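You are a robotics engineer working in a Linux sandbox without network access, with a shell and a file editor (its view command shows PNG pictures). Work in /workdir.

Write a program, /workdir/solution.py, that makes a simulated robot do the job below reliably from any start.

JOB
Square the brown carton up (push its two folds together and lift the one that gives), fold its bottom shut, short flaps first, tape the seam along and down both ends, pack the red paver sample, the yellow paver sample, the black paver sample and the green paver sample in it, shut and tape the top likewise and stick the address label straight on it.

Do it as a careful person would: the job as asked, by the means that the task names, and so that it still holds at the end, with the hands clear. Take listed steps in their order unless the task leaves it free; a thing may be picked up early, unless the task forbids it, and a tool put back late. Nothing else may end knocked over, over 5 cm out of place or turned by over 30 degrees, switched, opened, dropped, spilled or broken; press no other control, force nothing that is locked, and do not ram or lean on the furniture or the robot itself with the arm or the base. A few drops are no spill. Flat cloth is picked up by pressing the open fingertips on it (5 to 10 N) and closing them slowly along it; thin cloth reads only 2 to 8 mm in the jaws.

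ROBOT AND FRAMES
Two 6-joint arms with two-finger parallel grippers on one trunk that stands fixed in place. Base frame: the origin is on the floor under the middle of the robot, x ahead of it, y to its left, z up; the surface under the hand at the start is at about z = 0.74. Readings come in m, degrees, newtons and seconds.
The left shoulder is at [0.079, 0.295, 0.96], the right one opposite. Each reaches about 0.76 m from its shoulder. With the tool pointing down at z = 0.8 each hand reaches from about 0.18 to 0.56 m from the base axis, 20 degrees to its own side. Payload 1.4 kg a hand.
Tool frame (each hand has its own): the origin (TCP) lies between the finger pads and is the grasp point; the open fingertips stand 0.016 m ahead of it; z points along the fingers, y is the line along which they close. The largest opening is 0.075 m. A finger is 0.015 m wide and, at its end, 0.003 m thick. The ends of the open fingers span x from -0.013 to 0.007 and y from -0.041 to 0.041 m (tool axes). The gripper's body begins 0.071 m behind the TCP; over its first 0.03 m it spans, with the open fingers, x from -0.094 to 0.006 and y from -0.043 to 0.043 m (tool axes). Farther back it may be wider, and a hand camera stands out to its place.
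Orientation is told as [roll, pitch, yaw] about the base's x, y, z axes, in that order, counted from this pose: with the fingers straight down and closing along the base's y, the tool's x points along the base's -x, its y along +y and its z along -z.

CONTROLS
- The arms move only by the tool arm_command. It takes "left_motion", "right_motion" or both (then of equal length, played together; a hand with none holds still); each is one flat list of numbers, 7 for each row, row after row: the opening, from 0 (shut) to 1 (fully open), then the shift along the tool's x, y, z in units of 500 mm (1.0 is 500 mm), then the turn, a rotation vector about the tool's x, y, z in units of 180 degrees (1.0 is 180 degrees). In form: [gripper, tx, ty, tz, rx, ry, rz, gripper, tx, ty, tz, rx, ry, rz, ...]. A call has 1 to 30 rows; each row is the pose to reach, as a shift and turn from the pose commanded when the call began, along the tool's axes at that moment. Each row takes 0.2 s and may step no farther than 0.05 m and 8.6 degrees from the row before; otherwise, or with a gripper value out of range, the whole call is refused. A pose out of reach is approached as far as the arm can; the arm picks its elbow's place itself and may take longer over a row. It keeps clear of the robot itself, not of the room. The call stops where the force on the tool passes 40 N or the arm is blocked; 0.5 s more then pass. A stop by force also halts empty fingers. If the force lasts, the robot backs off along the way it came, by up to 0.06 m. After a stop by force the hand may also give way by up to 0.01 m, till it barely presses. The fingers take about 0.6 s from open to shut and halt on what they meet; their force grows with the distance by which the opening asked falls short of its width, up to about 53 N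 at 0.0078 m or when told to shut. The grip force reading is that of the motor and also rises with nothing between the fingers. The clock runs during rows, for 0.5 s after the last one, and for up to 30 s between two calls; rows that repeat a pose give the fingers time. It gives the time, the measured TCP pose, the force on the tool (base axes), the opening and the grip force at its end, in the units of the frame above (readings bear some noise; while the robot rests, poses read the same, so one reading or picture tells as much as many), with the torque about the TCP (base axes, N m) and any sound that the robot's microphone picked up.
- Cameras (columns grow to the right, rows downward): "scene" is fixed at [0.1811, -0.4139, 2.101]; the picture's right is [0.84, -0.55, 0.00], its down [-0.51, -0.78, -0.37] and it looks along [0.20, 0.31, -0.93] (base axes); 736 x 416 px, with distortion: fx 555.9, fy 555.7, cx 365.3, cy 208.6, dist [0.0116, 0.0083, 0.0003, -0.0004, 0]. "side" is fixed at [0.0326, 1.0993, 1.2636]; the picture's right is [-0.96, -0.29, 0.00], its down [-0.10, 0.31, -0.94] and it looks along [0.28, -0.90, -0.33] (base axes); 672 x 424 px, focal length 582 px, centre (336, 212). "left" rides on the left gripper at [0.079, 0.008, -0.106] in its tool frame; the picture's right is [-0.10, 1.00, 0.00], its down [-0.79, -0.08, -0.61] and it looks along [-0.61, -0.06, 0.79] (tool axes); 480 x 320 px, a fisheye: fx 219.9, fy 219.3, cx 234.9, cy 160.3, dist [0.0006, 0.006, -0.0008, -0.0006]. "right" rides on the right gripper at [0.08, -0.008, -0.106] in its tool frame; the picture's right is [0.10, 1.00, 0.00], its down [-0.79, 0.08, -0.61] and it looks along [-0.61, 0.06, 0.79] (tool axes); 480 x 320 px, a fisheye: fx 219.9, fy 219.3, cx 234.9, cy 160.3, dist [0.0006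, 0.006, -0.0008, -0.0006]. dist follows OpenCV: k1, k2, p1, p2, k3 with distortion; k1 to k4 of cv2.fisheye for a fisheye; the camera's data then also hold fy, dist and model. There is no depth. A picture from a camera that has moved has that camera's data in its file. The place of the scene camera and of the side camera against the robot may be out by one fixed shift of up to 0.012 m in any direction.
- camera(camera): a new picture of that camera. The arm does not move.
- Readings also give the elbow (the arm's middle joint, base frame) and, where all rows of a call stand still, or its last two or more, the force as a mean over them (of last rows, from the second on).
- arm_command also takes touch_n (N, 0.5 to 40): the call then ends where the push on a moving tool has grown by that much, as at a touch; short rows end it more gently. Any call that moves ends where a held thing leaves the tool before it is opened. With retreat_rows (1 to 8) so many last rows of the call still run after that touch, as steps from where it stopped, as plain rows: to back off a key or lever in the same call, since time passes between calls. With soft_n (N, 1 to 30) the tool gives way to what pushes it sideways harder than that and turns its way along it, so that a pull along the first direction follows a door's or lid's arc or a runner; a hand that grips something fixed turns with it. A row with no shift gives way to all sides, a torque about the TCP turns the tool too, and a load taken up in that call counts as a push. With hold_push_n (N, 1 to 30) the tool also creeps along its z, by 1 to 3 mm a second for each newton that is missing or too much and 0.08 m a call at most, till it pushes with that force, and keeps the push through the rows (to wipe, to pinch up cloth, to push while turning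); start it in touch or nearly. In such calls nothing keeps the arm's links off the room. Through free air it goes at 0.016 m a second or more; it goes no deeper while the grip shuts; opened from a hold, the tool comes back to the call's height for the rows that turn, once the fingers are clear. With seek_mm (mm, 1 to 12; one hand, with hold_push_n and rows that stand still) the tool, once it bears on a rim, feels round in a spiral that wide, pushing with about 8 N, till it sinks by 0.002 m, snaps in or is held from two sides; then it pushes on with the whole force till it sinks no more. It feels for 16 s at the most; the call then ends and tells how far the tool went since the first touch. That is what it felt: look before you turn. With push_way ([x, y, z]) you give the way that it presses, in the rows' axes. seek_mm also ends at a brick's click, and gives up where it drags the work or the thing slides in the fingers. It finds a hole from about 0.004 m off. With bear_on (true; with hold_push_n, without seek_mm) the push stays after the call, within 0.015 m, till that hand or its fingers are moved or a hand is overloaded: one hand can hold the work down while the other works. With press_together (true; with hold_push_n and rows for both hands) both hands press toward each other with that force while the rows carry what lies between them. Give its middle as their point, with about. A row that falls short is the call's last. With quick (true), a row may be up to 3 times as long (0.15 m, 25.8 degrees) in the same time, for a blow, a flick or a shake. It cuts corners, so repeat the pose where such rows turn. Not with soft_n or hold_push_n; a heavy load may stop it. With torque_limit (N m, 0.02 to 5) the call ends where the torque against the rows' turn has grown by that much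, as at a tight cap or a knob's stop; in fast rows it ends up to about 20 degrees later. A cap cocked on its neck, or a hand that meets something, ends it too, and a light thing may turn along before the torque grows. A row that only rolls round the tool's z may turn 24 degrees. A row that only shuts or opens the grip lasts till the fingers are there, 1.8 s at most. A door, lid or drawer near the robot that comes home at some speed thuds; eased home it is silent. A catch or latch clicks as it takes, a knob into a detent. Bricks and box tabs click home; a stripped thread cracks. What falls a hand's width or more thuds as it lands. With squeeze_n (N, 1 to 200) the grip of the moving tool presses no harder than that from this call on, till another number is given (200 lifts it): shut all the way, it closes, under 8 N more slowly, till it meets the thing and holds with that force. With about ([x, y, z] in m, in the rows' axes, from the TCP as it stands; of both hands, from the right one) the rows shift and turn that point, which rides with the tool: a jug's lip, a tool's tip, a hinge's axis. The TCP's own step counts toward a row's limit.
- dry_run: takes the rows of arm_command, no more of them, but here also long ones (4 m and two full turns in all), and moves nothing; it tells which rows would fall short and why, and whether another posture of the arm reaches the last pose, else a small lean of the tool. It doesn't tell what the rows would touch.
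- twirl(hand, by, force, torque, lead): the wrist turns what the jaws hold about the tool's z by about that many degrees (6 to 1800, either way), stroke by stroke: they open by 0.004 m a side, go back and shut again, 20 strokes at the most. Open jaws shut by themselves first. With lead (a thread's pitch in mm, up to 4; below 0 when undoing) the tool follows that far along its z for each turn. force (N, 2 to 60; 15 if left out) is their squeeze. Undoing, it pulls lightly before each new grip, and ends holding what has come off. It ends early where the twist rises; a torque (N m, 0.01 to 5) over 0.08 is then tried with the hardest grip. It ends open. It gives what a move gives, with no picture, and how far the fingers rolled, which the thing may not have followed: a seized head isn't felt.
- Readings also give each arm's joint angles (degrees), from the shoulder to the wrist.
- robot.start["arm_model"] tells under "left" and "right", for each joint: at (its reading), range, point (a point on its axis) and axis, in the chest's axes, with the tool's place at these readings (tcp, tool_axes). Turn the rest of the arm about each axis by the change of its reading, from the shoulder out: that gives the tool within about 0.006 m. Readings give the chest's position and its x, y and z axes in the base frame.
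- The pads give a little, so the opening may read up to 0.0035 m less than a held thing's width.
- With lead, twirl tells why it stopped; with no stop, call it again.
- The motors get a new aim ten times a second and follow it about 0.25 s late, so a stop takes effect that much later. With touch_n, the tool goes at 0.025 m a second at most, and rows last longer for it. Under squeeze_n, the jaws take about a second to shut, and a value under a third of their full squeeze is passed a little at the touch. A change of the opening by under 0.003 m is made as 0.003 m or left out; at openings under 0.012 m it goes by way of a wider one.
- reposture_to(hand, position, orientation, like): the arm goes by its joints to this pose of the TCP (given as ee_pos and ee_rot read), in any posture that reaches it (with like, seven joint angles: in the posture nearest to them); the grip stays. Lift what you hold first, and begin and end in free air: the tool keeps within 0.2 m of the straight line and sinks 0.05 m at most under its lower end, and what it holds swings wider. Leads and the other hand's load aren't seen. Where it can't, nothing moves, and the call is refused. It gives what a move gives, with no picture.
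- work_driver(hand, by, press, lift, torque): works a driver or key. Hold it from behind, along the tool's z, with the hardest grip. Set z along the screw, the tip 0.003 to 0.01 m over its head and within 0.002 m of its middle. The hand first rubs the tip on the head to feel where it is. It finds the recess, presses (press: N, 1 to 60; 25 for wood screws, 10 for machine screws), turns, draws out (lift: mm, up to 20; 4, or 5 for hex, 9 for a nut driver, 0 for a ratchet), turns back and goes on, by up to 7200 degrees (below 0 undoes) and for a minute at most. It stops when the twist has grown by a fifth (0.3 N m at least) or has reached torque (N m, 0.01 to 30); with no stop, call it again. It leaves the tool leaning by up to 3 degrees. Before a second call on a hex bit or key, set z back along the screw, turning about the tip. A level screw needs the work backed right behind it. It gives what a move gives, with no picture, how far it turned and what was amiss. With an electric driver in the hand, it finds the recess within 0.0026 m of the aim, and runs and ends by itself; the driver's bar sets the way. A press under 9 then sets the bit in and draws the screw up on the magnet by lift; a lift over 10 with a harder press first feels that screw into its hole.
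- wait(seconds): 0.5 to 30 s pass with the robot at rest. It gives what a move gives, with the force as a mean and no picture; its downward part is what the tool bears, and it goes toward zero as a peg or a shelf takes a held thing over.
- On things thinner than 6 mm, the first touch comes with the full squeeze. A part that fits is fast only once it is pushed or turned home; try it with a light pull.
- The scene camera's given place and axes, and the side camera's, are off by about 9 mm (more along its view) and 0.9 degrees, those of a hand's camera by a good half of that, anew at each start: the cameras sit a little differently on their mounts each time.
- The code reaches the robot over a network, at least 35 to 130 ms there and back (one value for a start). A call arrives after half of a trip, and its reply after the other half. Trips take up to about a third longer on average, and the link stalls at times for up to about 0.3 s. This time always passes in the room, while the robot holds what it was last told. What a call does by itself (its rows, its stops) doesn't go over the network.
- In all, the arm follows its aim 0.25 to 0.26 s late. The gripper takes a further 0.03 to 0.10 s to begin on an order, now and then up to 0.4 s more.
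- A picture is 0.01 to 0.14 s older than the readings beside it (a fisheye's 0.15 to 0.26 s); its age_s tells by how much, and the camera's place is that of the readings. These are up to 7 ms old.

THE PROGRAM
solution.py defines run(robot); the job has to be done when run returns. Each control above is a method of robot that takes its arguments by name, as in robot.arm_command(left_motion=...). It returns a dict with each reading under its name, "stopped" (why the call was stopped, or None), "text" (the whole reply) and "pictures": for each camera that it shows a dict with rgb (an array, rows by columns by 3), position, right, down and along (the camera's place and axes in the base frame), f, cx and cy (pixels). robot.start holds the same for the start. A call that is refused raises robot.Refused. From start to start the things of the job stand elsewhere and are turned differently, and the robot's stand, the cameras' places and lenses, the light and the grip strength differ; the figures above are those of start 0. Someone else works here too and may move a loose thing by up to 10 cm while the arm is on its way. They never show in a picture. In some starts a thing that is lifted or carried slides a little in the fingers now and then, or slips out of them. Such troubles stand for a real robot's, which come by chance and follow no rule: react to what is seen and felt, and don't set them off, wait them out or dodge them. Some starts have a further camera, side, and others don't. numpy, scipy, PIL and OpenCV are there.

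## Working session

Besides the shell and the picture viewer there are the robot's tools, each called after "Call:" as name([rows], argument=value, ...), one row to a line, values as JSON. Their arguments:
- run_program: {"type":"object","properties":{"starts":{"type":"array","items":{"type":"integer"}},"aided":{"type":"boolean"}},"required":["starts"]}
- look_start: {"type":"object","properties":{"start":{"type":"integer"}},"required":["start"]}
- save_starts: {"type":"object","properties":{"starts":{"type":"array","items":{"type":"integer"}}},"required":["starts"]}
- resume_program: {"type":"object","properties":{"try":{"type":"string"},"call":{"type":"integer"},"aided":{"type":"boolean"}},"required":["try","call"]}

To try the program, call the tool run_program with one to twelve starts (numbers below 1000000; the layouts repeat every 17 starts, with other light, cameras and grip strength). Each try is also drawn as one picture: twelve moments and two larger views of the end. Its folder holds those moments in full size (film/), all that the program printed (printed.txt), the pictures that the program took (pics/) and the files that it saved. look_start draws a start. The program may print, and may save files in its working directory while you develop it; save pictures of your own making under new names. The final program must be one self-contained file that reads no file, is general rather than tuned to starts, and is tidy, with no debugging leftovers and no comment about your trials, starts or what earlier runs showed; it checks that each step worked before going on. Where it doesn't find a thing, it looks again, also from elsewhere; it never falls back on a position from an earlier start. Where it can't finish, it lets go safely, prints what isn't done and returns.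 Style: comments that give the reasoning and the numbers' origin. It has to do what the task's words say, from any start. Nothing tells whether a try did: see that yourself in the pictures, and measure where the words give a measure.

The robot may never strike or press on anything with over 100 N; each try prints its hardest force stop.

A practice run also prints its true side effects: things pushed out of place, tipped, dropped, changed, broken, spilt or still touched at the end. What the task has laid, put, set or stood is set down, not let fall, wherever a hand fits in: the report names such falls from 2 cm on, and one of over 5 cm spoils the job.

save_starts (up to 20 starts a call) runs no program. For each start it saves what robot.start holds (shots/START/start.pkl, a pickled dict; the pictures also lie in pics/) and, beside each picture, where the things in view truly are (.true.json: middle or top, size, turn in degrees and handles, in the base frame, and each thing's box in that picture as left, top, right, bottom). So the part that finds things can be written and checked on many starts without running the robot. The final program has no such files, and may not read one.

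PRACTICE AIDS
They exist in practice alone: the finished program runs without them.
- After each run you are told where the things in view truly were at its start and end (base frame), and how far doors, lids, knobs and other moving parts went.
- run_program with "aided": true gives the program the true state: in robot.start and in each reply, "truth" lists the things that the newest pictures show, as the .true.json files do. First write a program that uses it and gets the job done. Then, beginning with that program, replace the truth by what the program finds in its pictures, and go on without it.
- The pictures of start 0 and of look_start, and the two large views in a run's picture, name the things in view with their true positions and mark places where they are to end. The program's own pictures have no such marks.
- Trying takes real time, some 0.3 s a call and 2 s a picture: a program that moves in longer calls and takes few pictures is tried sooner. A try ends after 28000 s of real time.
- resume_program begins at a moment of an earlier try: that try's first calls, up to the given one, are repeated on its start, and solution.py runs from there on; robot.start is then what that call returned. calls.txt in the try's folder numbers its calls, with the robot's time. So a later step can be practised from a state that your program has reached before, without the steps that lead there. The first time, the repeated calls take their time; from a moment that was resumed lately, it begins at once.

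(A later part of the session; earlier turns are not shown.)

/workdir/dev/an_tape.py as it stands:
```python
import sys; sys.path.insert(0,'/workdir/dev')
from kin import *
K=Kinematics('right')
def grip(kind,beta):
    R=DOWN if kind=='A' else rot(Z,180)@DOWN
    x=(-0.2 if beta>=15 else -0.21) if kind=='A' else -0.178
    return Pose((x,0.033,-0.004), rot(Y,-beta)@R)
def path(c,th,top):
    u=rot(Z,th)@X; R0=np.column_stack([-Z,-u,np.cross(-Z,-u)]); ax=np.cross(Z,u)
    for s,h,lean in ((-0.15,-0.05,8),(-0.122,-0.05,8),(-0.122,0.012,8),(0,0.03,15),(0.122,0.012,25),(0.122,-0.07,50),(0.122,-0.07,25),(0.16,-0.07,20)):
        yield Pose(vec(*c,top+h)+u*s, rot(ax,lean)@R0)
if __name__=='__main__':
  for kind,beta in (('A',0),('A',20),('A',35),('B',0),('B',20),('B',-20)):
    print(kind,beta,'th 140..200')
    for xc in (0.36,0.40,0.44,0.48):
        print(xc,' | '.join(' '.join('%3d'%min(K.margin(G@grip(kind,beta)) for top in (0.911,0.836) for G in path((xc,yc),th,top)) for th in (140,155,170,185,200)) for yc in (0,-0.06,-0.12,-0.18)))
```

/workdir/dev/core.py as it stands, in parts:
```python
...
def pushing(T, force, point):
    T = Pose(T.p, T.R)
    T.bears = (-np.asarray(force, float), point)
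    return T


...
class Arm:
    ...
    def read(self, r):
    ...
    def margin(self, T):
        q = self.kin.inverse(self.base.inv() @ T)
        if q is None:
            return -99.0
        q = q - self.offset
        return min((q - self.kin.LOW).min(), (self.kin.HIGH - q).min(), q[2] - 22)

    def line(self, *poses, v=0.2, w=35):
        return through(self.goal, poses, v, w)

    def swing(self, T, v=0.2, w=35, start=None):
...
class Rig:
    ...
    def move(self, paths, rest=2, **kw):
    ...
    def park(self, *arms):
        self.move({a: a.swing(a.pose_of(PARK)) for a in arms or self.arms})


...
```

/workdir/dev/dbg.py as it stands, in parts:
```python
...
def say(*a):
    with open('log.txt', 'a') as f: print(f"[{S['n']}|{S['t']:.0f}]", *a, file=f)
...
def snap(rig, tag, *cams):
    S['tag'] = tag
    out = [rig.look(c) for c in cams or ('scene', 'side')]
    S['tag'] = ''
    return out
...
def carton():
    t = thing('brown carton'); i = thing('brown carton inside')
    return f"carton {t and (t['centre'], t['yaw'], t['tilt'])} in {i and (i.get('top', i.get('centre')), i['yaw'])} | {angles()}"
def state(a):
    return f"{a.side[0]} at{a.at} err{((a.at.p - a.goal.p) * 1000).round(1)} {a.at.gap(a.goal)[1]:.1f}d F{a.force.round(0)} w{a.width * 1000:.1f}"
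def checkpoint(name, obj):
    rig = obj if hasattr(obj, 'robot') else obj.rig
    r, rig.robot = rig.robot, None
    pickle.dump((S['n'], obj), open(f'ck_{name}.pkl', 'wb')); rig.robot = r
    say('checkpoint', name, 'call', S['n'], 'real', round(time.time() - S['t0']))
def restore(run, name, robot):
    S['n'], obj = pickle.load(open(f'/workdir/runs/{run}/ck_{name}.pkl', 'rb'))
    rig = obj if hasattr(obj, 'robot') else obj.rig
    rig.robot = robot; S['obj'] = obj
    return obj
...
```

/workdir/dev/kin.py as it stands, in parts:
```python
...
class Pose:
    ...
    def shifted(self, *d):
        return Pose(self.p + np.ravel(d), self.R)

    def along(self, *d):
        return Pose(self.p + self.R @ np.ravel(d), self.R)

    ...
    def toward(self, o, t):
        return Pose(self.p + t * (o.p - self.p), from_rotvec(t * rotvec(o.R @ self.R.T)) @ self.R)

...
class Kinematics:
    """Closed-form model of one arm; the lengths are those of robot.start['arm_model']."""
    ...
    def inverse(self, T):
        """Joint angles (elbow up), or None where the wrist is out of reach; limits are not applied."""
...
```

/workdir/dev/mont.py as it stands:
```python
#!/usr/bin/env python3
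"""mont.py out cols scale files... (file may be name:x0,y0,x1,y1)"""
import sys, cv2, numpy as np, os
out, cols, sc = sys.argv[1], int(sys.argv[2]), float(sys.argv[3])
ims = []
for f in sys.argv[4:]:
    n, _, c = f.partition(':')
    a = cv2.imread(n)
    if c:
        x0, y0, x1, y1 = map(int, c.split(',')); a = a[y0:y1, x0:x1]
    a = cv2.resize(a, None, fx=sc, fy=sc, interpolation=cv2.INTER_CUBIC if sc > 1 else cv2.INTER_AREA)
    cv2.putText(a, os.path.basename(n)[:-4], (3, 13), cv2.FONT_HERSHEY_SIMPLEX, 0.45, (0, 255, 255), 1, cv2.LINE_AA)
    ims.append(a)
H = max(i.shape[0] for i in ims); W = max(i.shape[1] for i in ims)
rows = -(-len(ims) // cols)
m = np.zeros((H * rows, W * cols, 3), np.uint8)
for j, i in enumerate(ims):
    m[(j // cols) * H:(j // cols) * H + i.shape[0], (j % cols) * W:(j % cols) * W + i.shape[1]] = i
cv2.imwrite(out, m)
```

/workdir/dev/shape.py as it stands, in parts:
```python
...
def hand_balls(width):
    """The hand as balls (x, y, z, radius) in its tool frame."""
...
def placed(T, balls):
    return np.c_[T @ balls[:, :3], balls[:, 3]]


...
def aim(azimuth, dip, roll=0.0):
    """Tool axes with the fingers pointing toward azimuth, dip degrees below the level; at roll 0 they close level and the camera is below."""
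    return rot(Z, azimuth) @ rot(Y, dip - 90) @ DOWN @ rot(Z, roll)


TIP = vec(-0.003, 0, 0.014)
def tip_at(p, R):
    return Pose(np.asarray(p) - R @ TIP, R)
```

View /workdir/v/a.png

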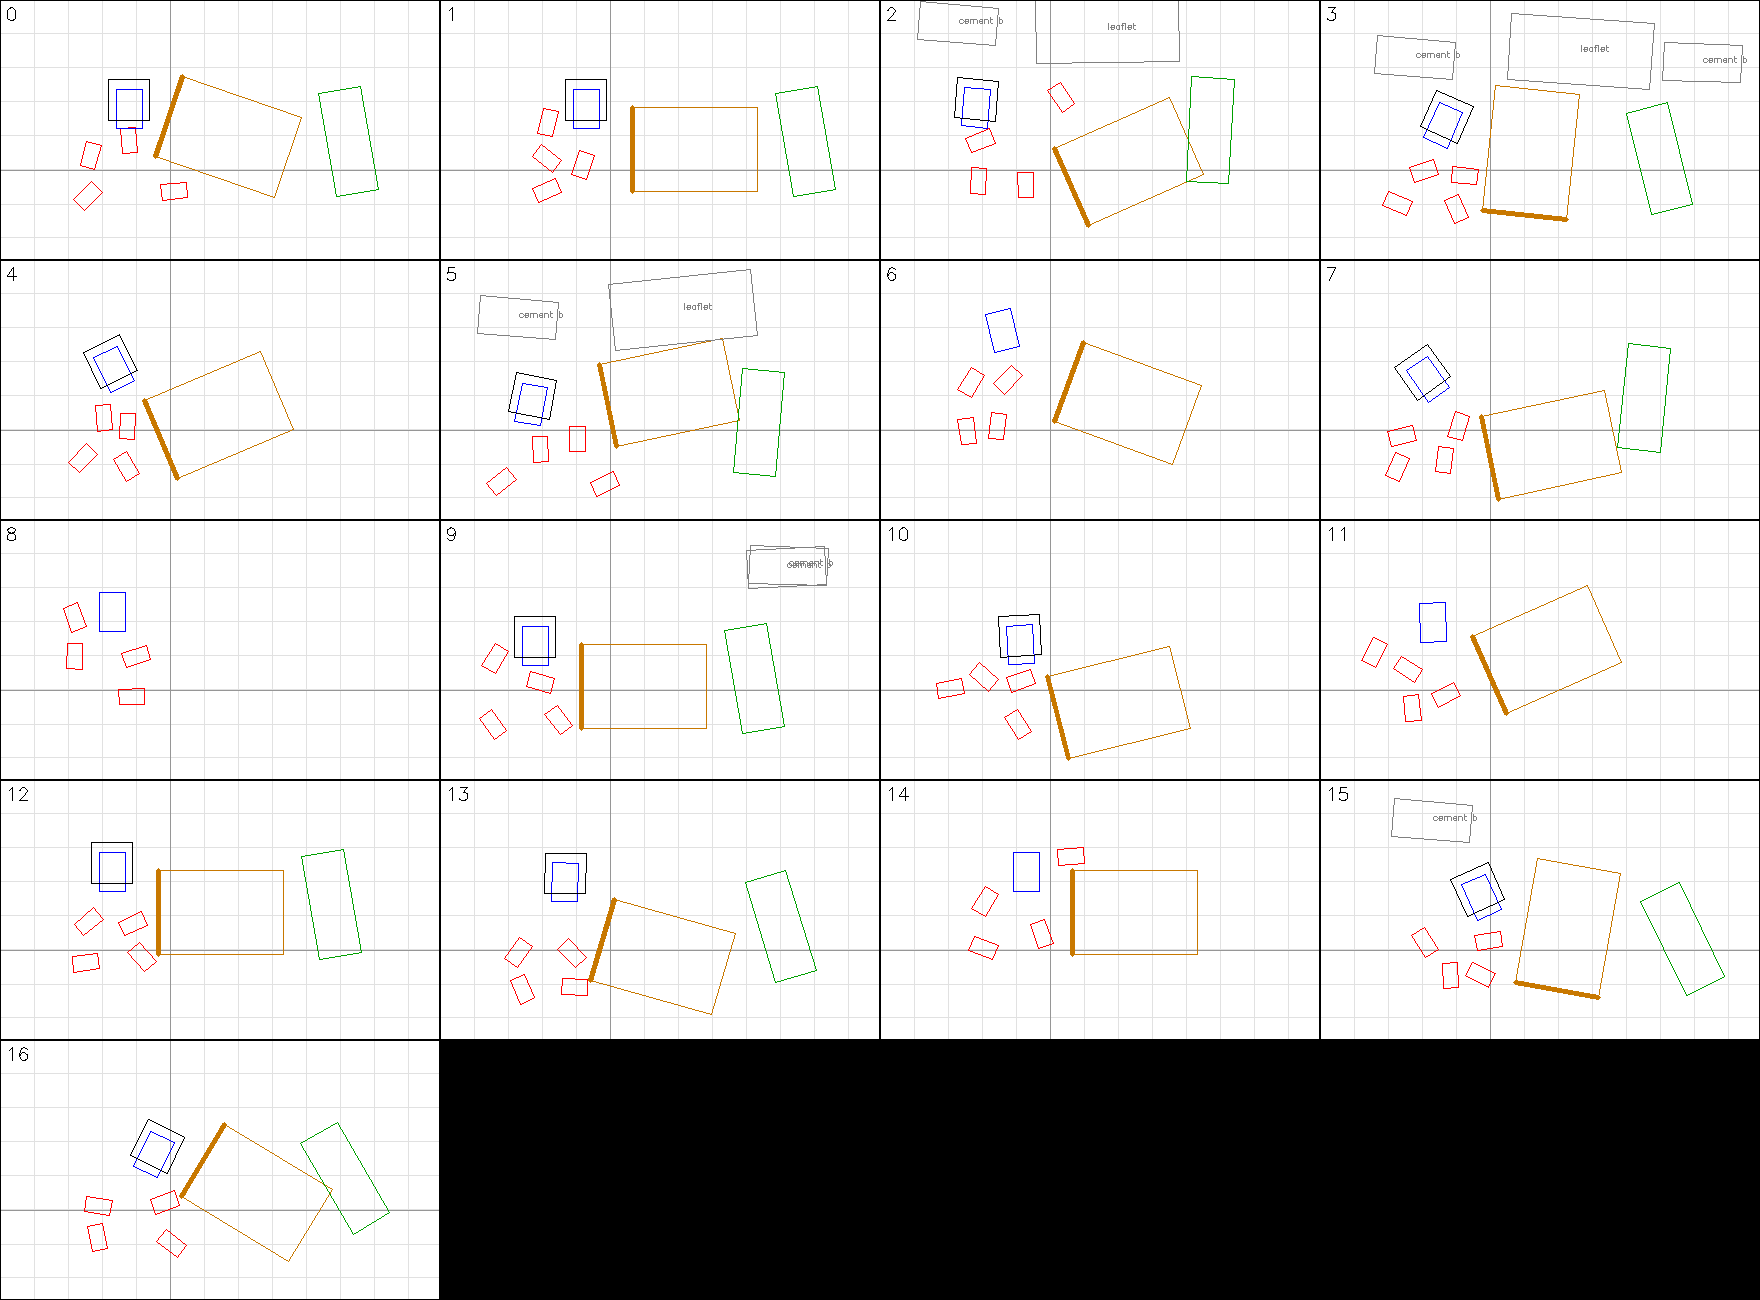

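```bash
cd /workdir/dev; cat > an_turn.py <<'EOF'
import sys; sys.path.insert(0,'/workdir/dev')
from shape import *
KL,KR=Kinematics('left'),Kinematics('right')
half=vec(0.11,0.075,0.123)
def left(B,tilt,roll,ph,w=0.06):
    R=rot(X,ph)@aim(0,tilt,roll); return B@Pose(vec(-0.112,0,0)-R@TIP,R)
for yaw in (-85,-60,-38):
  for c in ((0.41,-0.08),(0.45,-0.12)):
    res=[]
    for tilt in (20,30,40,50):
      for roll in (0,180):
        for p0 in (-90,-75,-60,-45,-30,-15,0):
            m=99;cl=1;tb=1
            for t in np.linspace(0,1,7):
                ph=p0+90*t; z=0.74+(0.075+0.048*t)+0.05*np.sin(np.pi*t)
                B=Pose((*c,z),rot(Z,yaw)); T=left(B,tilt,roll,ph)
                m=min(m,KL.margin(T)); b=placed(T,hand_balls(0.06))
                tb=min(tb,(b[:,2]-b[:,3]).min()-0.74)
                far=hand_balls(0.06)[:,2]<-0.02
                cl=min(cl,(-0.11-(B.inv()@b[far,:3])[:,0]-b[far,3]).min())
            res.append((round(m),tilt,roll,p0,round(cl,3),round(tb,3)))
    print(yaw,c,[tuple(map(float,r)) for r in sorted(res,reverse=True) if r[4]>0][:5])
EOF
python an_turn.py
```

```text
-85 (0.41, -0.08) [(23.0, 40.0, 0.0, -45.0, 0.006, 0.049), (19.0, 40.0, 0.0, -30.0, 0.006, 0.056), (19.0, 30.0, 0.0, -45.0, 0.022, 0.047), (14.0, 30.0, 0.0, -60.0, 0.022, 0.044), (13.0, 20.0, 0.0, -45.0, 0.029, 0.028)]
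-85 (0.45, -0.12) [(27.0, 40.0, 0.0, -30.0, 0.006, 0.056), (20.0, 30.0, 0.0, -30.0, 0.022, 0.045), (19.0, 30.0, 0.0, -45.0, 0.022, 0.047), (15.0, 20.0, 0.0, -45.0, 0.029, 0.028), (14.0, 40.0, 0.0, -45.0, 0.006, 0.049)]
-60 (0.41, -0.08) [(27.0, 40.0, 0.0, -45.0, 0.006, 0.049), (25.0, 40.0, 0.0, -30.0, 0.006, 0.056), (22.0, 30.0, 0.0, -60.0, 0.022, 0.044), (21.0, 40.0, 0.0, -60.0, 0.006, 0.044), (20.0, 30.0, 0.0, -45.0, 0.022, 0.047)]
-60 (0.45, -0.12) [(34.0, 40.0, 0.0, -30.0, 0.006, 0.056), (34.0, 40.0, 0.0, -45.0, 0.006, 0.049), (33.0, 30.0, 0.0, -45.0, 0.022, 0.047), (28.0, 30.0, 0.0, -60.0, 0.022, 0.044), (23.0, 40.0, 0.0, -60.0, 0.006, 0.044)]
-38 (0.41, -0.08) [(28.0, 40.0, 0.0, -45.0, 0.006, 0.049), (23.0, 40.0, 0.0, -30.0, 0.006, 0.056), (21.0, 30.0, 0.0, -30.0, 0.022, 0.045), (19.0, 40.0, 0.0, -60.0, 0.006, 0.044), (19.0, 30.0, 0.0, -15.0, 0.022, 0.044)]
-38 (0.45, -0.12) [(37.0, 40.0, 0.0, -45.0, 0.006, 0.049), (32.0, 30.0, 0.0, -30.0, 0.022, 0.045), (28.0, 40.0, 0.0, -60.0, 0.006, 0.044), (26.0, 40.0, 0.0, -30.0, 0.006, 0.056), (24.0, 30.0, 0.0, -15.0, 0.022, 0.044)]
```

```bash
cd /workdir/dev; cat > an_turn2.py <<'EOF'
import sys; sys.path.insert(0,'/workdir/dev')
from shape import *
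KR=Kinematics('right')
hb=hand_balls(0); far=hb[:,2]<-0.02
res=[]
for az in range(60,200,15):
  for dip in (40,50,60,70,80):
    for roll in range(-180,180,30):
        R=aim(az,dip,roll); b=placed(tip_at(vec(0.112,0,0),R),hb)
        cl=(b[far,0]-b[far,3]-0.11).min()
        if cl<0.008: continue
        ms=[]
        for yaw in (-85,-38):
          for c in ((0.41,-0.08),(0.46,-0.12)):
            ms.append(int(min(KR.margin(Pose((*c,z),rot(Z,yaw))@tip_at(vec(0.112,0,0),R)) for z in (0.815,0.9))))
        res.append((min(ms),az,dip,roll,round(float(cl),3),ms))
for r in sorted(res,reverse=True)[:14]: print(r)
EOF
python an_turn2.py
```

```text
(-54, 135, 40, -150, 0.013, [-54, -46, 11, 0])
(-99, 195, 60, 120, 0.01, [11, -5, -99, -99])
(-99, 195, 60, -90, 0.01, [-40, -34, -99, -99])
(-99, 195, 50, 150, 0.016, [7, -10, -99, -99])
(-99, 195, 50, 120, 0.017, [6, -16, -99, -99])
(-99, 195, 50, -60, 0.014, [-57, -60, -99, -99])
(-99, 195, 50, -90, 0.017, [-33, -27, -99, -99])
(-99, 195, 50, -120, 0.009, [-1, 1, -99, -99])
(-99, 195, 40, 150, 0.023, [1, -25, -99, -99])
(-99, 195, 40, 120, 0.023, [0, -99, -99, -99])
(-99, 195, 40, 90, 0.018, [-1, -99, -99, -99])
(-99, 195, 40, -30, 0.014, [-32, -39, -99, -99])
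(-99, 195, 40, -60, 0.021, [-58, -52, -99, -99])
(-99, 195, 40, -90, 0.023, [-25, -19, -99, -99])
```

```bash
cd /workdir/dev; cat > an_turn2.py <<'EOF'
import sys; sys.path.insert(0,'/workdir/dev')
from shape import *
KR=Kinematics('right')
hb=hand_balls(0); far=hb[:,2]<-0.02
for yaw in (-85,-70,-55,-38):
 res=[]
 for az in range(90,200,15):
  for dip in (20,30,40,50,60,70):
    for roll in range(-180,180,30):
        R=aim(az,dip,roll); b=placed(tip_at(vec(0.112,0,0),R),hb)
        cl=(b[far,0]-b[far,3]-0.11).min()
        if cl<0.006 or (b[:,2]-b[:,3]).min()<-0.055: continue
        ms=[]
        for c in ((0.41,-0.08),(0.46,-0.12)):
            ms.append(int(min(KR.margin(Pose((*c,z),rot(Z,yaw))@tip_at(vec(0.112,0,0),R)) for z in (0.815,0.9))))
        res.append((min(ms),az,dip,roll,round(float(cl),3),ms))
 print(yaw,sorted(res,reverse=True)[:5])
EOF
python an_turn2.py
```

```text
-85 [(45, 135, 50, 60, 0.009, [45, 56]), (44, 150, 50, 90, 0.009, [51, 44]), (44, 150, 50, 60, 0.014, [52, 44]), (41, 150, 40, 30, 0.014, [43, 41]), (40, 150, 40, 90, 0.02, [41, 40])]
-70 [(42, 135, 50, 60, 0.009, [52, 42]), (41, 135, 40, 60, 0.013, [43, 41]), (41, 135, 40, 30, 0.012, [44, 41]), (31, 135, 30, 60, 0.017, [33, 31]), (31, 135, 30, 30, 0.016, [34, 31])]
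-55 [(28, 135, 30, 30, 0.016, [29, 28]), (26, 135, 40, 30, 0.012, [39, 26]), (26, 135, 30, 60, 0.017, [28, 26]), (23, 135, 40, 60, 0.013, [39, 23]), (23, 120, 20, 30, 0.01, [26, 23])]
-38 [(18, 120, 20, 30, 0.01, [19, 18]), (17, 120, 20, -180, 0.009, [17, 18]), (4, 135, 50, -150, 0.007, [5, 4]), (0, 135, 40, -150, 0.013, [11, 0]), (-8, 135, 30, -150, 0.015, [16, -8])]
```

```bash
cd /workdir/dev; cat > an_tape2.py <<'EOF'
from an_tape import *
ths=(80,95,110,125,140,155)
for kind,beta in (('B',0),('B',20),('B',35),('B',-20),('A',0),('A',30)):
    print(kind,beta,ths)
    for xc in (0.40,0.44,0.48):
        print(xc,' | '.join(' '.join('%3d'%min(K.margin(G@grip(kind,beta)) for top in (0.911,0.836) for G in path((xc,yc),th,top)) for th in ths) for yc in (-0.06,-0.12,-0.18,-0.24)))
for th in (95,125,140):
  for top in (0.911,0.836):
    print(th,top)
    for G in list(path((0.43,-0.12),th,top))[1:7:1]: T=G@grip('B',20); print('  ',T,K.inverse(T).round(0))
EOF
python an_tape2.py
```

```text
B 0 (80, 95, 110, 125, 140, 155)
0.4   6   8  15   9  -3 -20 |   0   5  12   0 -15 -45 |  -1   5   3 -10 -33 -146 |   0   6  -6 -24 -87 -99
0.44  13  16  17  10  -2 -18 |   7  14  14   1 -13 -38 |   6  13   5  -8 -28 -94 |   7   9  -3 -20 -63 -117
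0.48 -99  18  20  12   0 -15 |  16  17  16   3 -10 -29 |  14  17   8  -5 -23 -54 |  16  13   0 -15 -42 -94
B 20 (80, 95, 110, 125, 140, 155)
0.4 -99 -99  18  26  31  17 | -99  13  20  27  19   3 |  11  15  21  21   9  -8 |  12  17  24  11  -2 -17
0.44 -99 -99  22  31  34  17 | -99  16  24  33  22   4 |  12  18  26  25  11  -8 |  15  21  29  15  -1 -12
0.48 -99 -99  25  36  35  19 | -99  19  28  38  27   6 |  -1  22  31  30  13  -4 |  17  25  35  21   1 -99
B 35 (80, 95, 110, 125, 140, 155)
0.4 -99 -99 -99  23  29  31 | -99 -99  20  24  29  17 | -99   8  21  25  24   6 | -99  20  22  26  13   0
0.44 -99 -99 -99  26  34  23 | -99 -99  22  27  35  16 | -99  16  23  29  25   4 | -99  21  25  30  12 -99
0.48 -99 -99 -99  29  29 -99 | -99 -99  24  31  30 -99 | -99   5  26  33  26 -99 | -99  23  28  36  14 -99
B -20 (80, 95, 110, 125, 140, 155)
0.4 -59 -46 -36 -30 -40 -57 | -66 -49 -39 -40 -56 -85 | -68 -50 -41 -56 -80 -164 | -62 -48 -53 -78 -117 -160
0.44 -46 -36 -28 -24 -34 -51 | -49 -38 -31 -35 -47 -74 | -49 -38 -34 -46 -68 -101 | -46 -38 -44 -61 -95 -128
0.48 -36 -27 -21 -20 -29 -45 | -38 -29 -23 -29 -41 -63 | -37 -30 -28 -38 -57 -83 | -35 -29 -35 -50 -76 -111
A 0 (80, 95, 110, 125, 140, 155)
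0.4 -54 -54 -54 -54 -54 -54 | -54 -54 -54 -54 -54 -66 | -54 -54 -54 -54 -59 -109 | -54 -54 -54 -54 -101 -139
0.44 -54 -54 -54 -54 -54 -54 | -54 -54 -54 -54 -54 -54 | -54 -54 -54 -54 -54 -80 | -54 -54 -54 -54 -76 -99
0.48 -54 -54 -54 -54 -54 -54 | -54 -54 -54 -54 -54 -54 | -54 -54 -54 -54 -54 -56 | -54 -54 -54 -54 -54 -65
A 30 (80, 95, 110, 125, 140, 155)
0.4 -99 -99 -57 -60 -57 -45 | -99 -59 -60 -60 -54 -40 | -60 -56 -57 -60 -50 -31 | -54 -58 -61 -57 -42 -56
0.44 -99 -99 -61 -59 -52 -40 | -99 -58 -59 -61 -49 -35 | -60 -59 -61 -56 -44 -26 | -55 -57 -60 -51 -36 -43
0.48 -99 -99 -59 -60 -48 -36 | -99 -57 -61 -56 -45 -31 | -99 -61 -59 -52 -40 -22 | -56 -58 -59 -47 -32 -16
95 0.911
   (0.4453 -0.2491 1.0419 | -22.3 -68.5 25.9) [ 12. -20. 133.  -4.  99.  -5.]
   (0.4453 -0.2491 1.1039 | -22.3 -68.5 25.9) [ 12. -20. 120.  11.  99.  -5.]
   (0.4327 -0.1055 1.1215 | -38.1 -65.2 40.4) [ 42.  -6. 104.  17. 130.   1.]
   (0.4194 0.0470 1.0983 | -53.7 -58.4 54.3) [ 60.  23.  74.  29. 149.   6.]
   (0.4133 0.1166 0.9807 | -74.0 -37.2 69.6) [ 67.  49.  62.  24. 162.  -7.]
   (0.4194 0.0470 1.0163 | -53.7 -58.4 54.3) [ 60.  24.  92.  11. 149.   6.]
95 0.836
   (0.4453 -0.2491 0.9669 | -22.3 -68.5 25.9) [ 12. -13. 147. -24.  99.  -5.]
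   (0.4453 -0.2491 1.0289 | -22.3 -68.5 25.9) [ 12. -19. 136.  -7.  99.  -5.]
   (0.4327 -0.1055 1.0465 | -38.1 -65.2 40.4) [ 42.  -5. 120.   0. 130.   1.]
   (0.4194 0.0470 1.0233 | -53.7 -58.4 54.3) [ 60.  24.  91.  12. 149.   6.]
   (0.4133 0.1166 0.9057 | -74.0 -37.2 69.6) [ 67.  55.  71.  11. 162.  -7.]
   (0.4194 0.0470 0.9413 | -53.7 -58.4 54.3) [ 60.  29. 102.  -4. 149.   6.]
125 0.911
   (0.5078 -0.2241 1.0419 | -22.3 -68.5 55.9) [  1.  -2. 119.  -4.  61. -20.]
   (0.5078 -0.2241 1.1039 | -22.3 -68.5 55.9) [  1.  -3. 106.  10.  61. -20.]
   (0.4251 -0.1061 1.1215 | -38.1 -65.2 70.4) [ 30. -15. 113.  12.  90. -16.]
   (0.3373 0.0194 1.0983 | -53.7 -58.4 84.3) [ 63.  -8. 113.   7. 125. -13.]
   (0.2973 0.0766 0.9807 | -74.0 -37.2 99.6) [ 78.  15. 123. -25. 146. -32.]
   (0.3373 0.0194 1.0163 | -53.7 -58.4 84.3) [ 63.  -4. 129. -13. 125. -13.]
125 0.836
   (0.5078 -0.2241 0.9669 | -22.3 -68.5 55.9) [  1.   4. 131. -22.  61. -20.]
   (0.5078 -0.2241 1.0289 | -22.3 -68.5 55.9) [  1.  -1. 121.  -7.  61. -20.]
   (0.4251 -0.1061 1.0465 | -38.1 -65.2 70.4) [ 30. -15. 130.  -6.  90. -16.]
   (0.3373 0.0194 1.0233 | -53.7 -58.4 84.3) [ 63.  -5. 128. -11. 125. -13.]
   (0.2973 0.0766 0.9057 | -74.0 -37.2 99.6) [ 78.  27. 128. -42. 146. -32.]
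   (0.3373 0.0194 0.9413 | -53.7 -58.4 84.3) [ 63.   6. 139. -32. 125. -13.]
140 0.911
   (0.5321 -0.2004 1.0419 | -22.3 -68.5 70.9) [  0.   8. 106.   3.  46. -29.]
   (0.5321 -0.2004 1.1039 | -22.3 -68.5 70.9) [  0.   7.  93.  17.  46. -29.]
   (0.4217 -0.1078 1.1215 | -38.1 -65.2 85.4) [ 22. -15. 113.  13.  68. -24.]
   (0.3044 -0.0094 1.0983 | -53.7 -58.4 99.3) [ 60. -22. 124.   7. 108. -20.]
   (0.2509 0.0355 0.9807 | -74.0 -37.2 114.6) [ 81.  -2. 144. -34. 135. -39.]
   (0.3044 -0.0094 1.0163 | -53.7 -58.4 99.3) [ 60. -19. 142. -13. 108. -20.]
140 0.836
   (0.5321 -0.2004 0.9669 | -22.3 -68.5 70.9) [  0.  14. 118. -14.  46. -29.]
   (0.5321 -0.2004 1.0289 | -22.3 -68.5 70.9) [  0.   9. 109.   0.  46. -29.]
   (0.4217 -0.1078 1.0465 | -38.1 -65.2 85.4) [ 22. -14. 129.  -4.  68. -24.]
   (0.3044 -0.0094 1.0233 | -53.7 -58.4 99.3) [ 60. -20. 140. -11. 108. -20.]
   (0.2509 0.0355 0.9057 | -74.0 -37.2 114.6) [ 81.  15. 150. -57. 135. -39.]
   (0.3044 -0.0094 0.9413 | -53.7 -58.4 99.3) [ 60.  -8. 153. -36. 108. -20.]
```

```bash
cd /workdir; cat > solution.py <<'EOF'
import sys
sys.path.insert(0, '/workdir/dev')
from shape import *
from dbg import *
@guarded
def run(robot):
    rig = restore('016_start9', 'sq', robot); L, R = rig.arms
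    B = Pose((0.413, -0.074, 0.742), rot(Z, -84)).along(0.011, 0, 0.074)
    L.opening, R.opening = 0.8, 0
    RR = aim(135, 45, 60)
    def l(B, ph, gap=0.0, f=0): 
        return pushing(B @ tip_at(vec(-0.112 - gap, 0, 0), rot(X, ph) @ aim(0, 33, 0)), B.R @ vec(f, 0, 0), TIP)
    def r(B, gap=0.0, f=0): return pushing(B @ tip_at(vec(0.112 + gap, 0, 0), RR), B.R @ vec(-f, 0, 0), TIP)
    rig.move({L: L.swing(l(B, 45, 0.04).shifted(0, 0, 0.1)), R: R.swing(r(B, 0.04).shifted(0, 0, 0.1))})
    rig.move({L: L.line(l(B, 45, 0.025), l(B, 45, 0.01), v=0.1), R: R.line(r(B, 0.025), r(B, 0.01), v=0.1)}); say(state(L), state(R))
    rig.move({L: L.line(l(B, 45), l(B, 45, 0, 5), v=0.04), R: R.line(r(B), r(B, 0, 5), v=0.04)}); say(state(L), state(R))
    snap(rig, 'hold', 'side', 'left'); say(carton())
    B1 = Pose((B.p[0], B.p[1], 0.74 + 0.165), B.R)
    B2 = Pose((0.43, -0.12, 0.74 + 0.165), rot(Z, -60))
    B3 = Pose((0.43, -0.12, 0.74 + 0.121), B2.R)
    def carry(A, Bb, p0, p1, n):
        ts = np.arange(1, n + 1) / n
        return rig.move({L: [l(A.toward(Bb, t), p0 + (p1 - p0) * t, 0, 5) for t in ts], R: [r(A.toward(Bb, t), 0, 5) for t in ts]})
    carry(B, B1, 45, 45, 7); say(state(L), state(R)); snap(rig, 'up', 'side', 'left'); say(carton())
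    carry(B1, B2, 45, -45, 18); say(state(L), state(R)); snap(rig, 'turned', 'side', 'left'); say(carton())
    carry(B2, B3, -45, -45, 6); say(state(L), state(R))
    rig.move({L: L.line(l(B3, -45), l(B3, -45, 0.03), v=0.05), R: R.line(r(B3), r(B3, 0.03), v=0.05)})
    rig.move({L: L.line(l(B3, -45, 0.04).shifted(0, 0, 0.12)), R: R.line(r(B3, 0.04).shifted(0, 0, 0.12))})
    snap(rig, 'stood', 'side', 'left', 'right'); say(carton())
    rig.park(); snap(rig, 'stood', 'scene'); say(carton())
    checkpoint('stood', rig)
EOF
```

```text
(no output)
```

Call:
resume_program(try="016_start9", call=88, aided=true)

```text
start 9: the program ran to its end; ended at 172 s after 19 calls; force stops 0; side effects: none; picture: runs/017_start9/film.png
truly, at the start (base frame, m): brown carton middle [0.41, -0.025, 0.742], turned -90.0 degrees; paver sample middle [0.312, 0.151, 0.757], turned -53.0 degrees; brown carton inside top [0.368, -0.025, 0.818], turned -90.0 degrees; paver sample middle [0.493, 0.338, 0.757], turned -121.0 degrees; paver sample middle [0.422, 0.204, 0.757], turned -15.0 degrees; paver sample middle [0.299, 0.344, 0.757], turned 126.0 degrees; address label middle [0.53, 0.22, 0.815], turned -90.0 degrees; brown carton left bottom flap middle [0.328, 0.01, 0.748], turned to 0.0 degrees (shut 90.0, open 0.0); brown carton front bottom flap middle [0.324, -0.025, 0.742], turned to 0.0 degrees (shut 90.0, open 0.0); brown carton back bottom flap middle [0.324, -0.175, 0.751], turned to 0.0 degrees (shut 90.0, open 0.0); brown carton left wall middle [0.41, 0.01, 0.748], turned to 2.0 degrees (shut 90.0, open 0.0); brown carton back wall middle [0.41, -0.175, 0.751], turned to 178.0 degrees (shut 90.0, open 0.0); brown carton left top flap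 middle [0.492, 0.01, 0.748], turned to 0.0 degrees (shut 90.0, open 0.0); brown carton front top flap middle [0.496, -0.025, 0.742], turned to 0.0 degrees (shut 90.0, open 0.0); label feeder middle [0.556, 0.22, 0.777], turned -90.0 degrees; brown carton back top flap middle [0.496, -0.175, 0.751], turned to 0.0 degrees (shut 90.0, open 0.0)
truly, at the end (base frame, m): brown carton middle [0.375, 0.033, 0.742], turned -76.0 degrees; paver sample middle [0.309, 0.16, 0.757], turned -66.0 degrees; brown carton inside top [0.334, 0.023, 0.818], turned -76.0 degrees; paver sample middle [0.493, 0.338, 0.757], turned -121.0 degrees; paver sample middle [0.422, 0.204, 0.757], turned -15.0 degrees; paver sample middle [0.299, 0.344, 0.757], turned 126.0 degrees; address label middle [0.53, 0.22, 0.815], turned -90.0 degrees; red tape gun middle [0.42, -0.569, 0.769], turned 50.0 degrees
truly, parts that move: brown carton left bottom flap turns from 90 (shut) to 0 (open) degrees: 0 at the start, 0 to 0.9 on the way, 0.9 at the end; brown carton front bottom flap turns from 90 (shut) to 0 (open) degrees: 0 at the start, 0 to 0.1 on the way, 0.1 at the end; brown carton back bottom flap turns from 90 (shut) to 0 (open) degrees: 0 at the start, 0 to 0 on the way, 0 at the end; brown carton left wall turns from 90 (shut) to 0 (open) degrees: 2 at the start, 2 to 135 on the way, 50 at the end; brown carton back wall turns from 90 (shut) to 0 (open) degrees: 178 at the start, 45 to 178 on the way, 130 at the end; brown carton left top flap turns from 90 (shut) to 0 (open) degrees: 0 at the start, 0 to 0 on the way, 0 at the end; brown carton front top flap turns from 90 (shut) to 0 (open) degrees: 0 at the start, 0 to 0.3 on the way, 0.2 at the end; brown carton back top flap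 turns from 90 (shut) to 0 (open) degrees: 0 at the start, 0 to 0 on the way, 0 at the end
```

```bash
cd /workdir; d=$(ls -d runs/*|tail -1); cat $d/log.txt; python dev/mont.py v/a.png 3 0.8 $d/p*side.png $d/p*scene.png $d/p*stood_right.png
```

```text
[90|150] l at(0.3958 0.0500 0.8169 | 60.2 -36.9 -130.5) err[-0.6  0.7 -2.7] 1.1d F[ 0. -1.  1.] w59.3 r at(0.4190 -0.2141 0.8261 | 40.8 -20.9 -17.2) err[ 1.1 -1.   1.2] 0.5d F[1. 0. 2.] w0.0
[91|152] l at(0.3983 0.0448 0.8167 | 60.3 -36.0 -129.5) err[ 0.9  5.4 -2.9] 1.6d F[-1.  5.  1.] w59.3 r at(0.4211 -0.2070 0.8247 | 40.6 -21.9 -17.6) err[ 4.2 -3.8 -0.2] 1.5d F[ 1. -6. -1.] w0.0
[93|152] carton ([0.414, -0.076, 0.742], -83.0, 0) in ([0.372, -0.081, 0.818], -83.0) | bw=96 lw=84 rw=84 rbf=-0 lbf=0 Kbf=0 fbf=0 ltf=0 rtf=-0
[94|155] l at(0.3966 0.0269 0.9223 | 65.8 -36.5 -136.9) err[ -0.8 -12.4  13.6] 4.6d F[ 1.  0. -2.] w59.3 r at(0.4091 -0.1938 0.9135 | 42.6 -18.6 -15.6) err[-7.8  9.4 -0.4] 3.2d F[ 2. -1. -0.] w0.0
[96|155] carton ([0.402, -0.062, 0.783], -83.0, 22) in ([0.357, -0.039, 0.854], -83.0) | bw=122 lw=58 rw=58 rbf=-0 Kbf=0 lbf=0 rtf=-0 ltf=0 Ktf=0
[97|160] l at(0.3819 -0.0168 0.9220 | -62.1 -41.3 -11.7) err[11.5 -7.2 13.3] 4.9d F[-1.  1.  0.] w59.3 r at(0.4615 -0.2070 0.9217 | 45.6 -16.7 7.2) err[-19.1  20.    7.9] 6.2d F[-1.  0.  1.] w0.0
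[99|160] carton None in ([0.358, -0.044, 0.818], -80.0) | bw=106 lw=74 rw=74 Kbf=0 lbf=0 rbf=-0 fbf=0 Ktf=0 rtf=-0 ltf=0
[100|162] l at(0.3869 -0.0244 0.8939 | -64.4 -44.6 -11.3) err[ 16.5 -14.7  29.3] 8.5d F[-1. -1.  1.] w59.2 r at(0.4621 -0.2076 0.8753 | 45.6 -17.2 7.2) err[-18.5  19.3   5.5] 5.9d F[-4.  1.  0.] w0.0
[105|166] carton ([0.375, 0.033, 0.742], -76.0, 0) in ([0.334, 0.023, 0.818], -76.0) | bw=130 lw=50 rw=50 Kbf=0 lbf=1 rbf=-0 Ktf=0 ltf=0 rtf=-0
[107|172] carton ([0.375, 0.033, 0.742], -76.0, 0) in ([0.334, 0.023, 0.818], -76.0) | 
[107|172] checkpoint stood call 107 real 136
[107|172] end real 136
```

View /workdir/v/a.png

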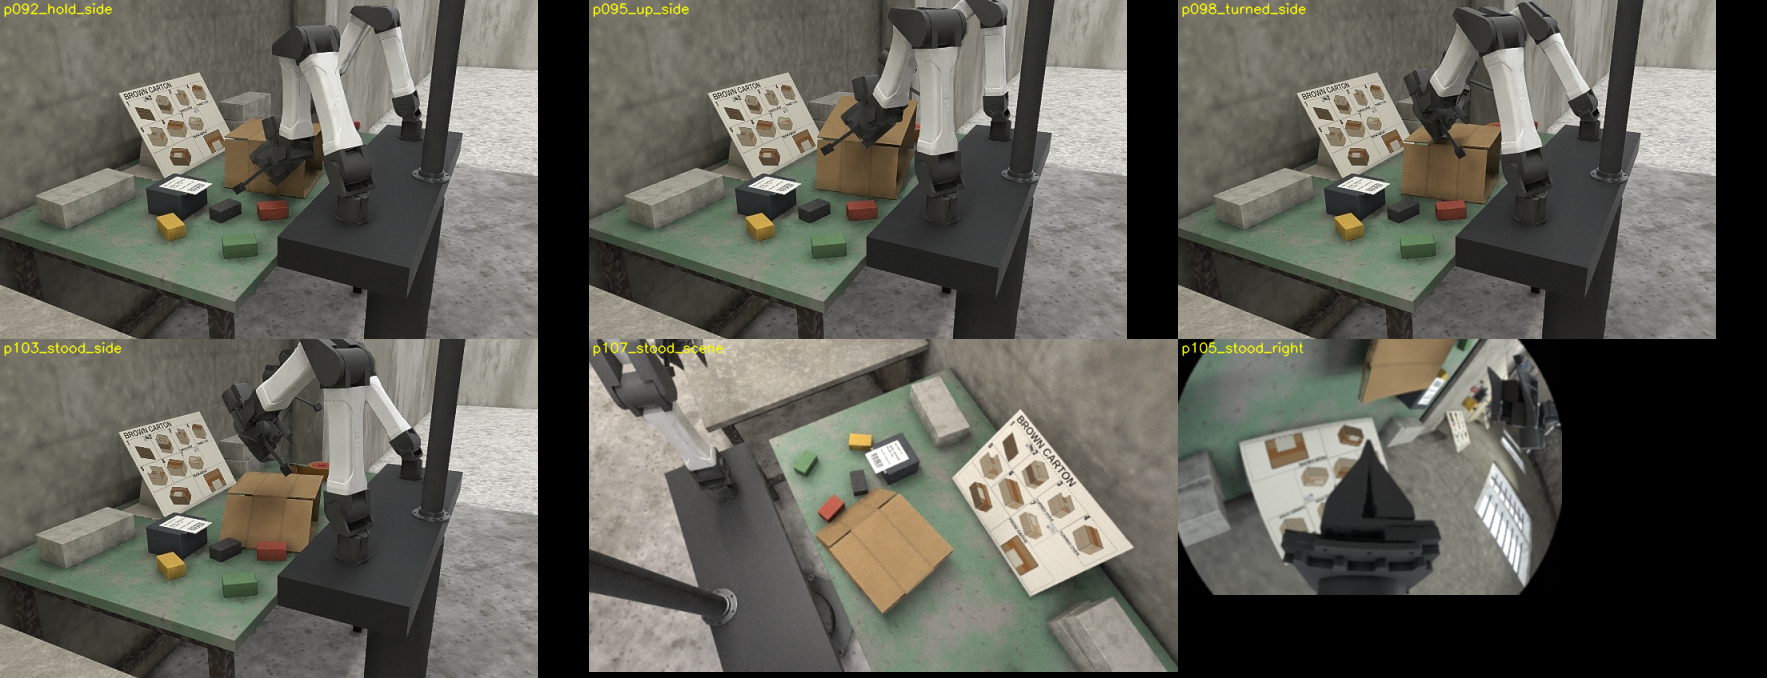

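```bash
cd /workdir; python - <<'EOF'
s=open('solution.py').read()
i=s.index("    rig.move({L: L.line(l(B, 45), l(B, 45, 0, 5)")
s=s[:i]+'''    f = 10
    tip = lambda a: (B.inv() @ (a.at @ TIP) * 1000).round(1)
    rig.move({L: L.line(l(B, 45), l(B, 45, 0, f), v=0.04), R: R.line(r(B), r(B, 0, f), v=0.04)}); say(tip(L), tip(R), L.force, R.force)
    snap(rig, 'hold', 'left', 'right'); say(carton())
    for h in (0.01, 0.02, 0.04, 0.09):
        B1 = B.shifted(0, 0, h)
        rig.move({L: L.line(l(B1, 45, 0, f), v=0.05), R: R.line(r(B1, 0, f), v=0.05)}); say(h, tip(L), tip(R), L.force, R.force)
        snap(rig, 'up', 'left'); say(carton())
    snap(rig, 'up', 'side')
    checkpoint('up', rig)
'''
open('solution.py','w').write(s)
EOF
```

```text
(no output)
```

Call:
resume_program(try="016_start9", call=88, aided=true)

```text
start 9: the program ran to its end; ended at 160 s after 14 calls; force stops 0; side effects: sample carton right is still touched; sample carton back is still touched; picture: runs/018_start9/film.png
truly, at the start (base frame, m): brown carton middle [0.41, -0.025, 0.742], turned -90.0 degrees; paver sample middle [0.312, 0.151, 0.757], turned -53.0 degrees; brown carton inside top [0.368, -0.025, 0.818], turned -90.0 degrees; paver sample middle [0.493, 0.338, 0.757], turned -121.0 degrees; paver sample middle [0.422, 0.204, 0.757], turned -15.0 degrees; paver sample middle [0.299, 0.344, 0.757], turned 126.0 degrees; address label middle [0.53, 0.22, 0.815], turned -90.0 degrees; brown carton left bottom flap middle [0.328, 0.01, 0.748], turned to 0.0 degrees (shut 90.0, open 0.0); brown carton front bottom flap middle [0.324, -0.025, 0.742], turned to 0.0 degrees (shut 90.0, open 0.0); brown carton back bottom flap middle [0.324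, -0.175, 0.751], turned to 0.0 degrees (shut 90.0, open 0.0); brown carton left wall middle [0.41, 0.01, 0.748], turned to 2.0 degrees (shut 90.0, open 0.0); brown carton back wall middle [0.41, -0.175, 0.751], turned to 178.0 degrees (shut 90.0, open 0.0); brown carton left top flap middle [0.492, 0.01, 0.748], turned to 0.0 degrees (shut 90.0, open 0.0); brown carton front top flap middle [0.496, -0.025, 0.742], turned to 0.0 degrees (shut 90.0, open 0.0); label feeder middle [0.556, 0.22, 0.777], turned -90.0 degrees; brown carton back top flap middle [0.496, -0.175, 0.751], turned to 0.0 degrees (shut 90.0, open 0.0)
truly, at the end (base frame, m): paver sample middle [0.312, 0.151, 0.757], turned -53.0 degrees; paver sample middle [0.493, 0.338, 0.757], turned -121.0 degrees; paver sample middle [0.422, 0.204, 0.757], turned -15.0 degrees; paver sample middle [0.299, 0.344, 0.757], turned 126.0 degrees; address label middle [0.53, 0.22, 0.815], turned -90.0 degrees; brown carton right wall middle [0.405, -0.158, 0.897], turned to 59.4 degrees (shut 90.0, open 0.0); brown carton right bottom flap middle [0.323, -0.163, 0.896], turned to 0.0 degrees (shut 90.0, open 0.0); brown carton back wall middle [0.399, -0.065, 0.933], turned to 120.6 degrees (shut 90.0, open 0.0); brown carton right top flap middle [0.487, -0.153, 0.896], turned to -0.0 degrees (shut 90.0, open 0.0); brown carton back bottom flap middle [0.313, -0.071, 0.933], turned to 0.0 degrees (shut 90.0, open 0.0); brown carton back top flap middle [0.485, -0.06, 0.933], turned to 0.0 degrees (shut 90.0, open 0.0); brown carton left wall middle [0.392, 0.05, 0.818], turned to 59.4 degrees (shut 90.0, open 0.0); brown carton left bottom flap middle [0.31, 0.045, 0.818], turned to 0.0 degrees (shut 90.0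, open 0.0); brown carton left top flap middle [0.474, 0.056, 0.818], turned to 0.0 degrees (shut 90.0, open 0.0); brown carton front bottom flap middle [0.312, -0.048, 0.781], turned to 0.0 degrees (shut 90.0, open 0.0); label feeder middle [0.556, 0.22, 0.777], turned -90.0 degrees
truly, parts that move: brown carton left bottom flap turns from 90 (shut) to 0 (open) degrees: 0 at the start, 0 to 0 on the way, 0 at the end; brown carton front bottom flap turns from 90 (shut) to 0 (open) degrees: 0 at the start, 0 to 0 on the way, 0 at the end; brown carton back bottom flap turns from 90 (shut) to 0 (open) degrees: 0 at the start, 0 to 0 on the way, 0 at the end; brown carton left wall turns from 90 (shut) to 0 (open) degrees: 2 at the start, 2 to 88.4 on the way, 59.4 at the end; brown carton back wall turns from 90 (shut) to 0 (open) degrees: 178 at the start, 91.6 to 178 on the way, 120.6 at the end; brown carton left top flap turns from 90 (shut) to 0 (open) degrees: 0 at the start, 0 to 0 on the way, 0 at the end; brown carton front top flap turns from 90 (shut) to 0 (open) degrees: 0 at the start, 0 to 0 on the way, 0 at the end; brown carton back top flap turns from 90 (shut) to 0 (open) degrees: 0 at the start, 0 to 0 on the way, 0 at the end
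```

```bash
cd /workdir; d=$(ls -d runs/*|tail -1); cat $d/log.txt; python dev/mont.py v/a.png 4 0.8 $d/p*.png
```

```text
[90|150] l at(0.3958 0.0500 0.8169 | 60.2 -36.9 -130.5) err[-0.6  0.7 -2.7] 1.1d F[ 0. -1.  1.] w59.3 r at(0.4190 -0.2141 0.8261 | 40.8 -20.9 -17.2) err[ 1.1 -1.   1.2] 0.5d F[1. 0. 2.] w0.0
[91|153] [-116.     1.2   -2.5] [113.8   4.1   0.6] [-1.8  9.1  0.3] [-0.1 -9.4 -1. ]
[93|153] carton ([0.413, -0.08, 0.742], -82.0, 0) in None | bw=92 lw=88 rw=88 rbf=-0 lbf=0 Kbf=0 fbf=0 ltf=0 rtf=-0 Ktf=0
[94|154] 0.01 [-116.2    1.     3.6] [113.2  -1.7   5.7] [-2.2  8.5 -2.9] [ 2.3 -9.2 -1.6]
[95|154] carton ([0.411, -0.082, 0.744], -84.0, 1) in None | bw=92 lw=88 rw=88 rbf=-0 lbf=0 Kbf=0 fbf=0 ltf=0 rtf=-0 Ktf=0
[96|156] 0.02 [-115.     1.7   15.9] [113.6   0.9  18.4] [ 0.3  8.5 -3.2] [  3.2 -11.6   0.4]
[97|156] carton ([0.412, -0.081, 0.751], -83.0, 5) in None | bw=96 lw=84 rw=84 rbf=-0 lbf=0 Kbf=0 fbf=0 ltf=0 rtf=-0 Ktf=0
[98|158] 0.04 [-108.4    1.7   47.2] [112.2   3.   41.2] [-1.4  9.3  0.2] [  3.3 -10.6   0.3]
[99|158] carton ([0.408, -0.071, 0.763], -81.0, 11) in ([0.364, -0.063, 0.838], -81.0) | bw=111 lw=69 rw=69 rbf=0 lbf=0 Kbf=0 ltf=0 rtf=-0 Ktf=0
[100|160] 0.09 [-81.9 -11.4 123.3] [ 80.8 -18.2  94.5] [ 1.   0.7 -0.9] [ 1.1 -0.9 -0.7]
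[101|160] carton ([0.398, -0.042, 0.781], -86.0, 21) in ([0.354, -0.017, 0.853], -86.0) | bw=121 lw=59 rw=59 rbf=0 Kbf=0 lbf=0 rtf=-0 Ktf=0 ltf=0
[102|160] checkpoint up call 102 real 49
[102|160] end real 49
```

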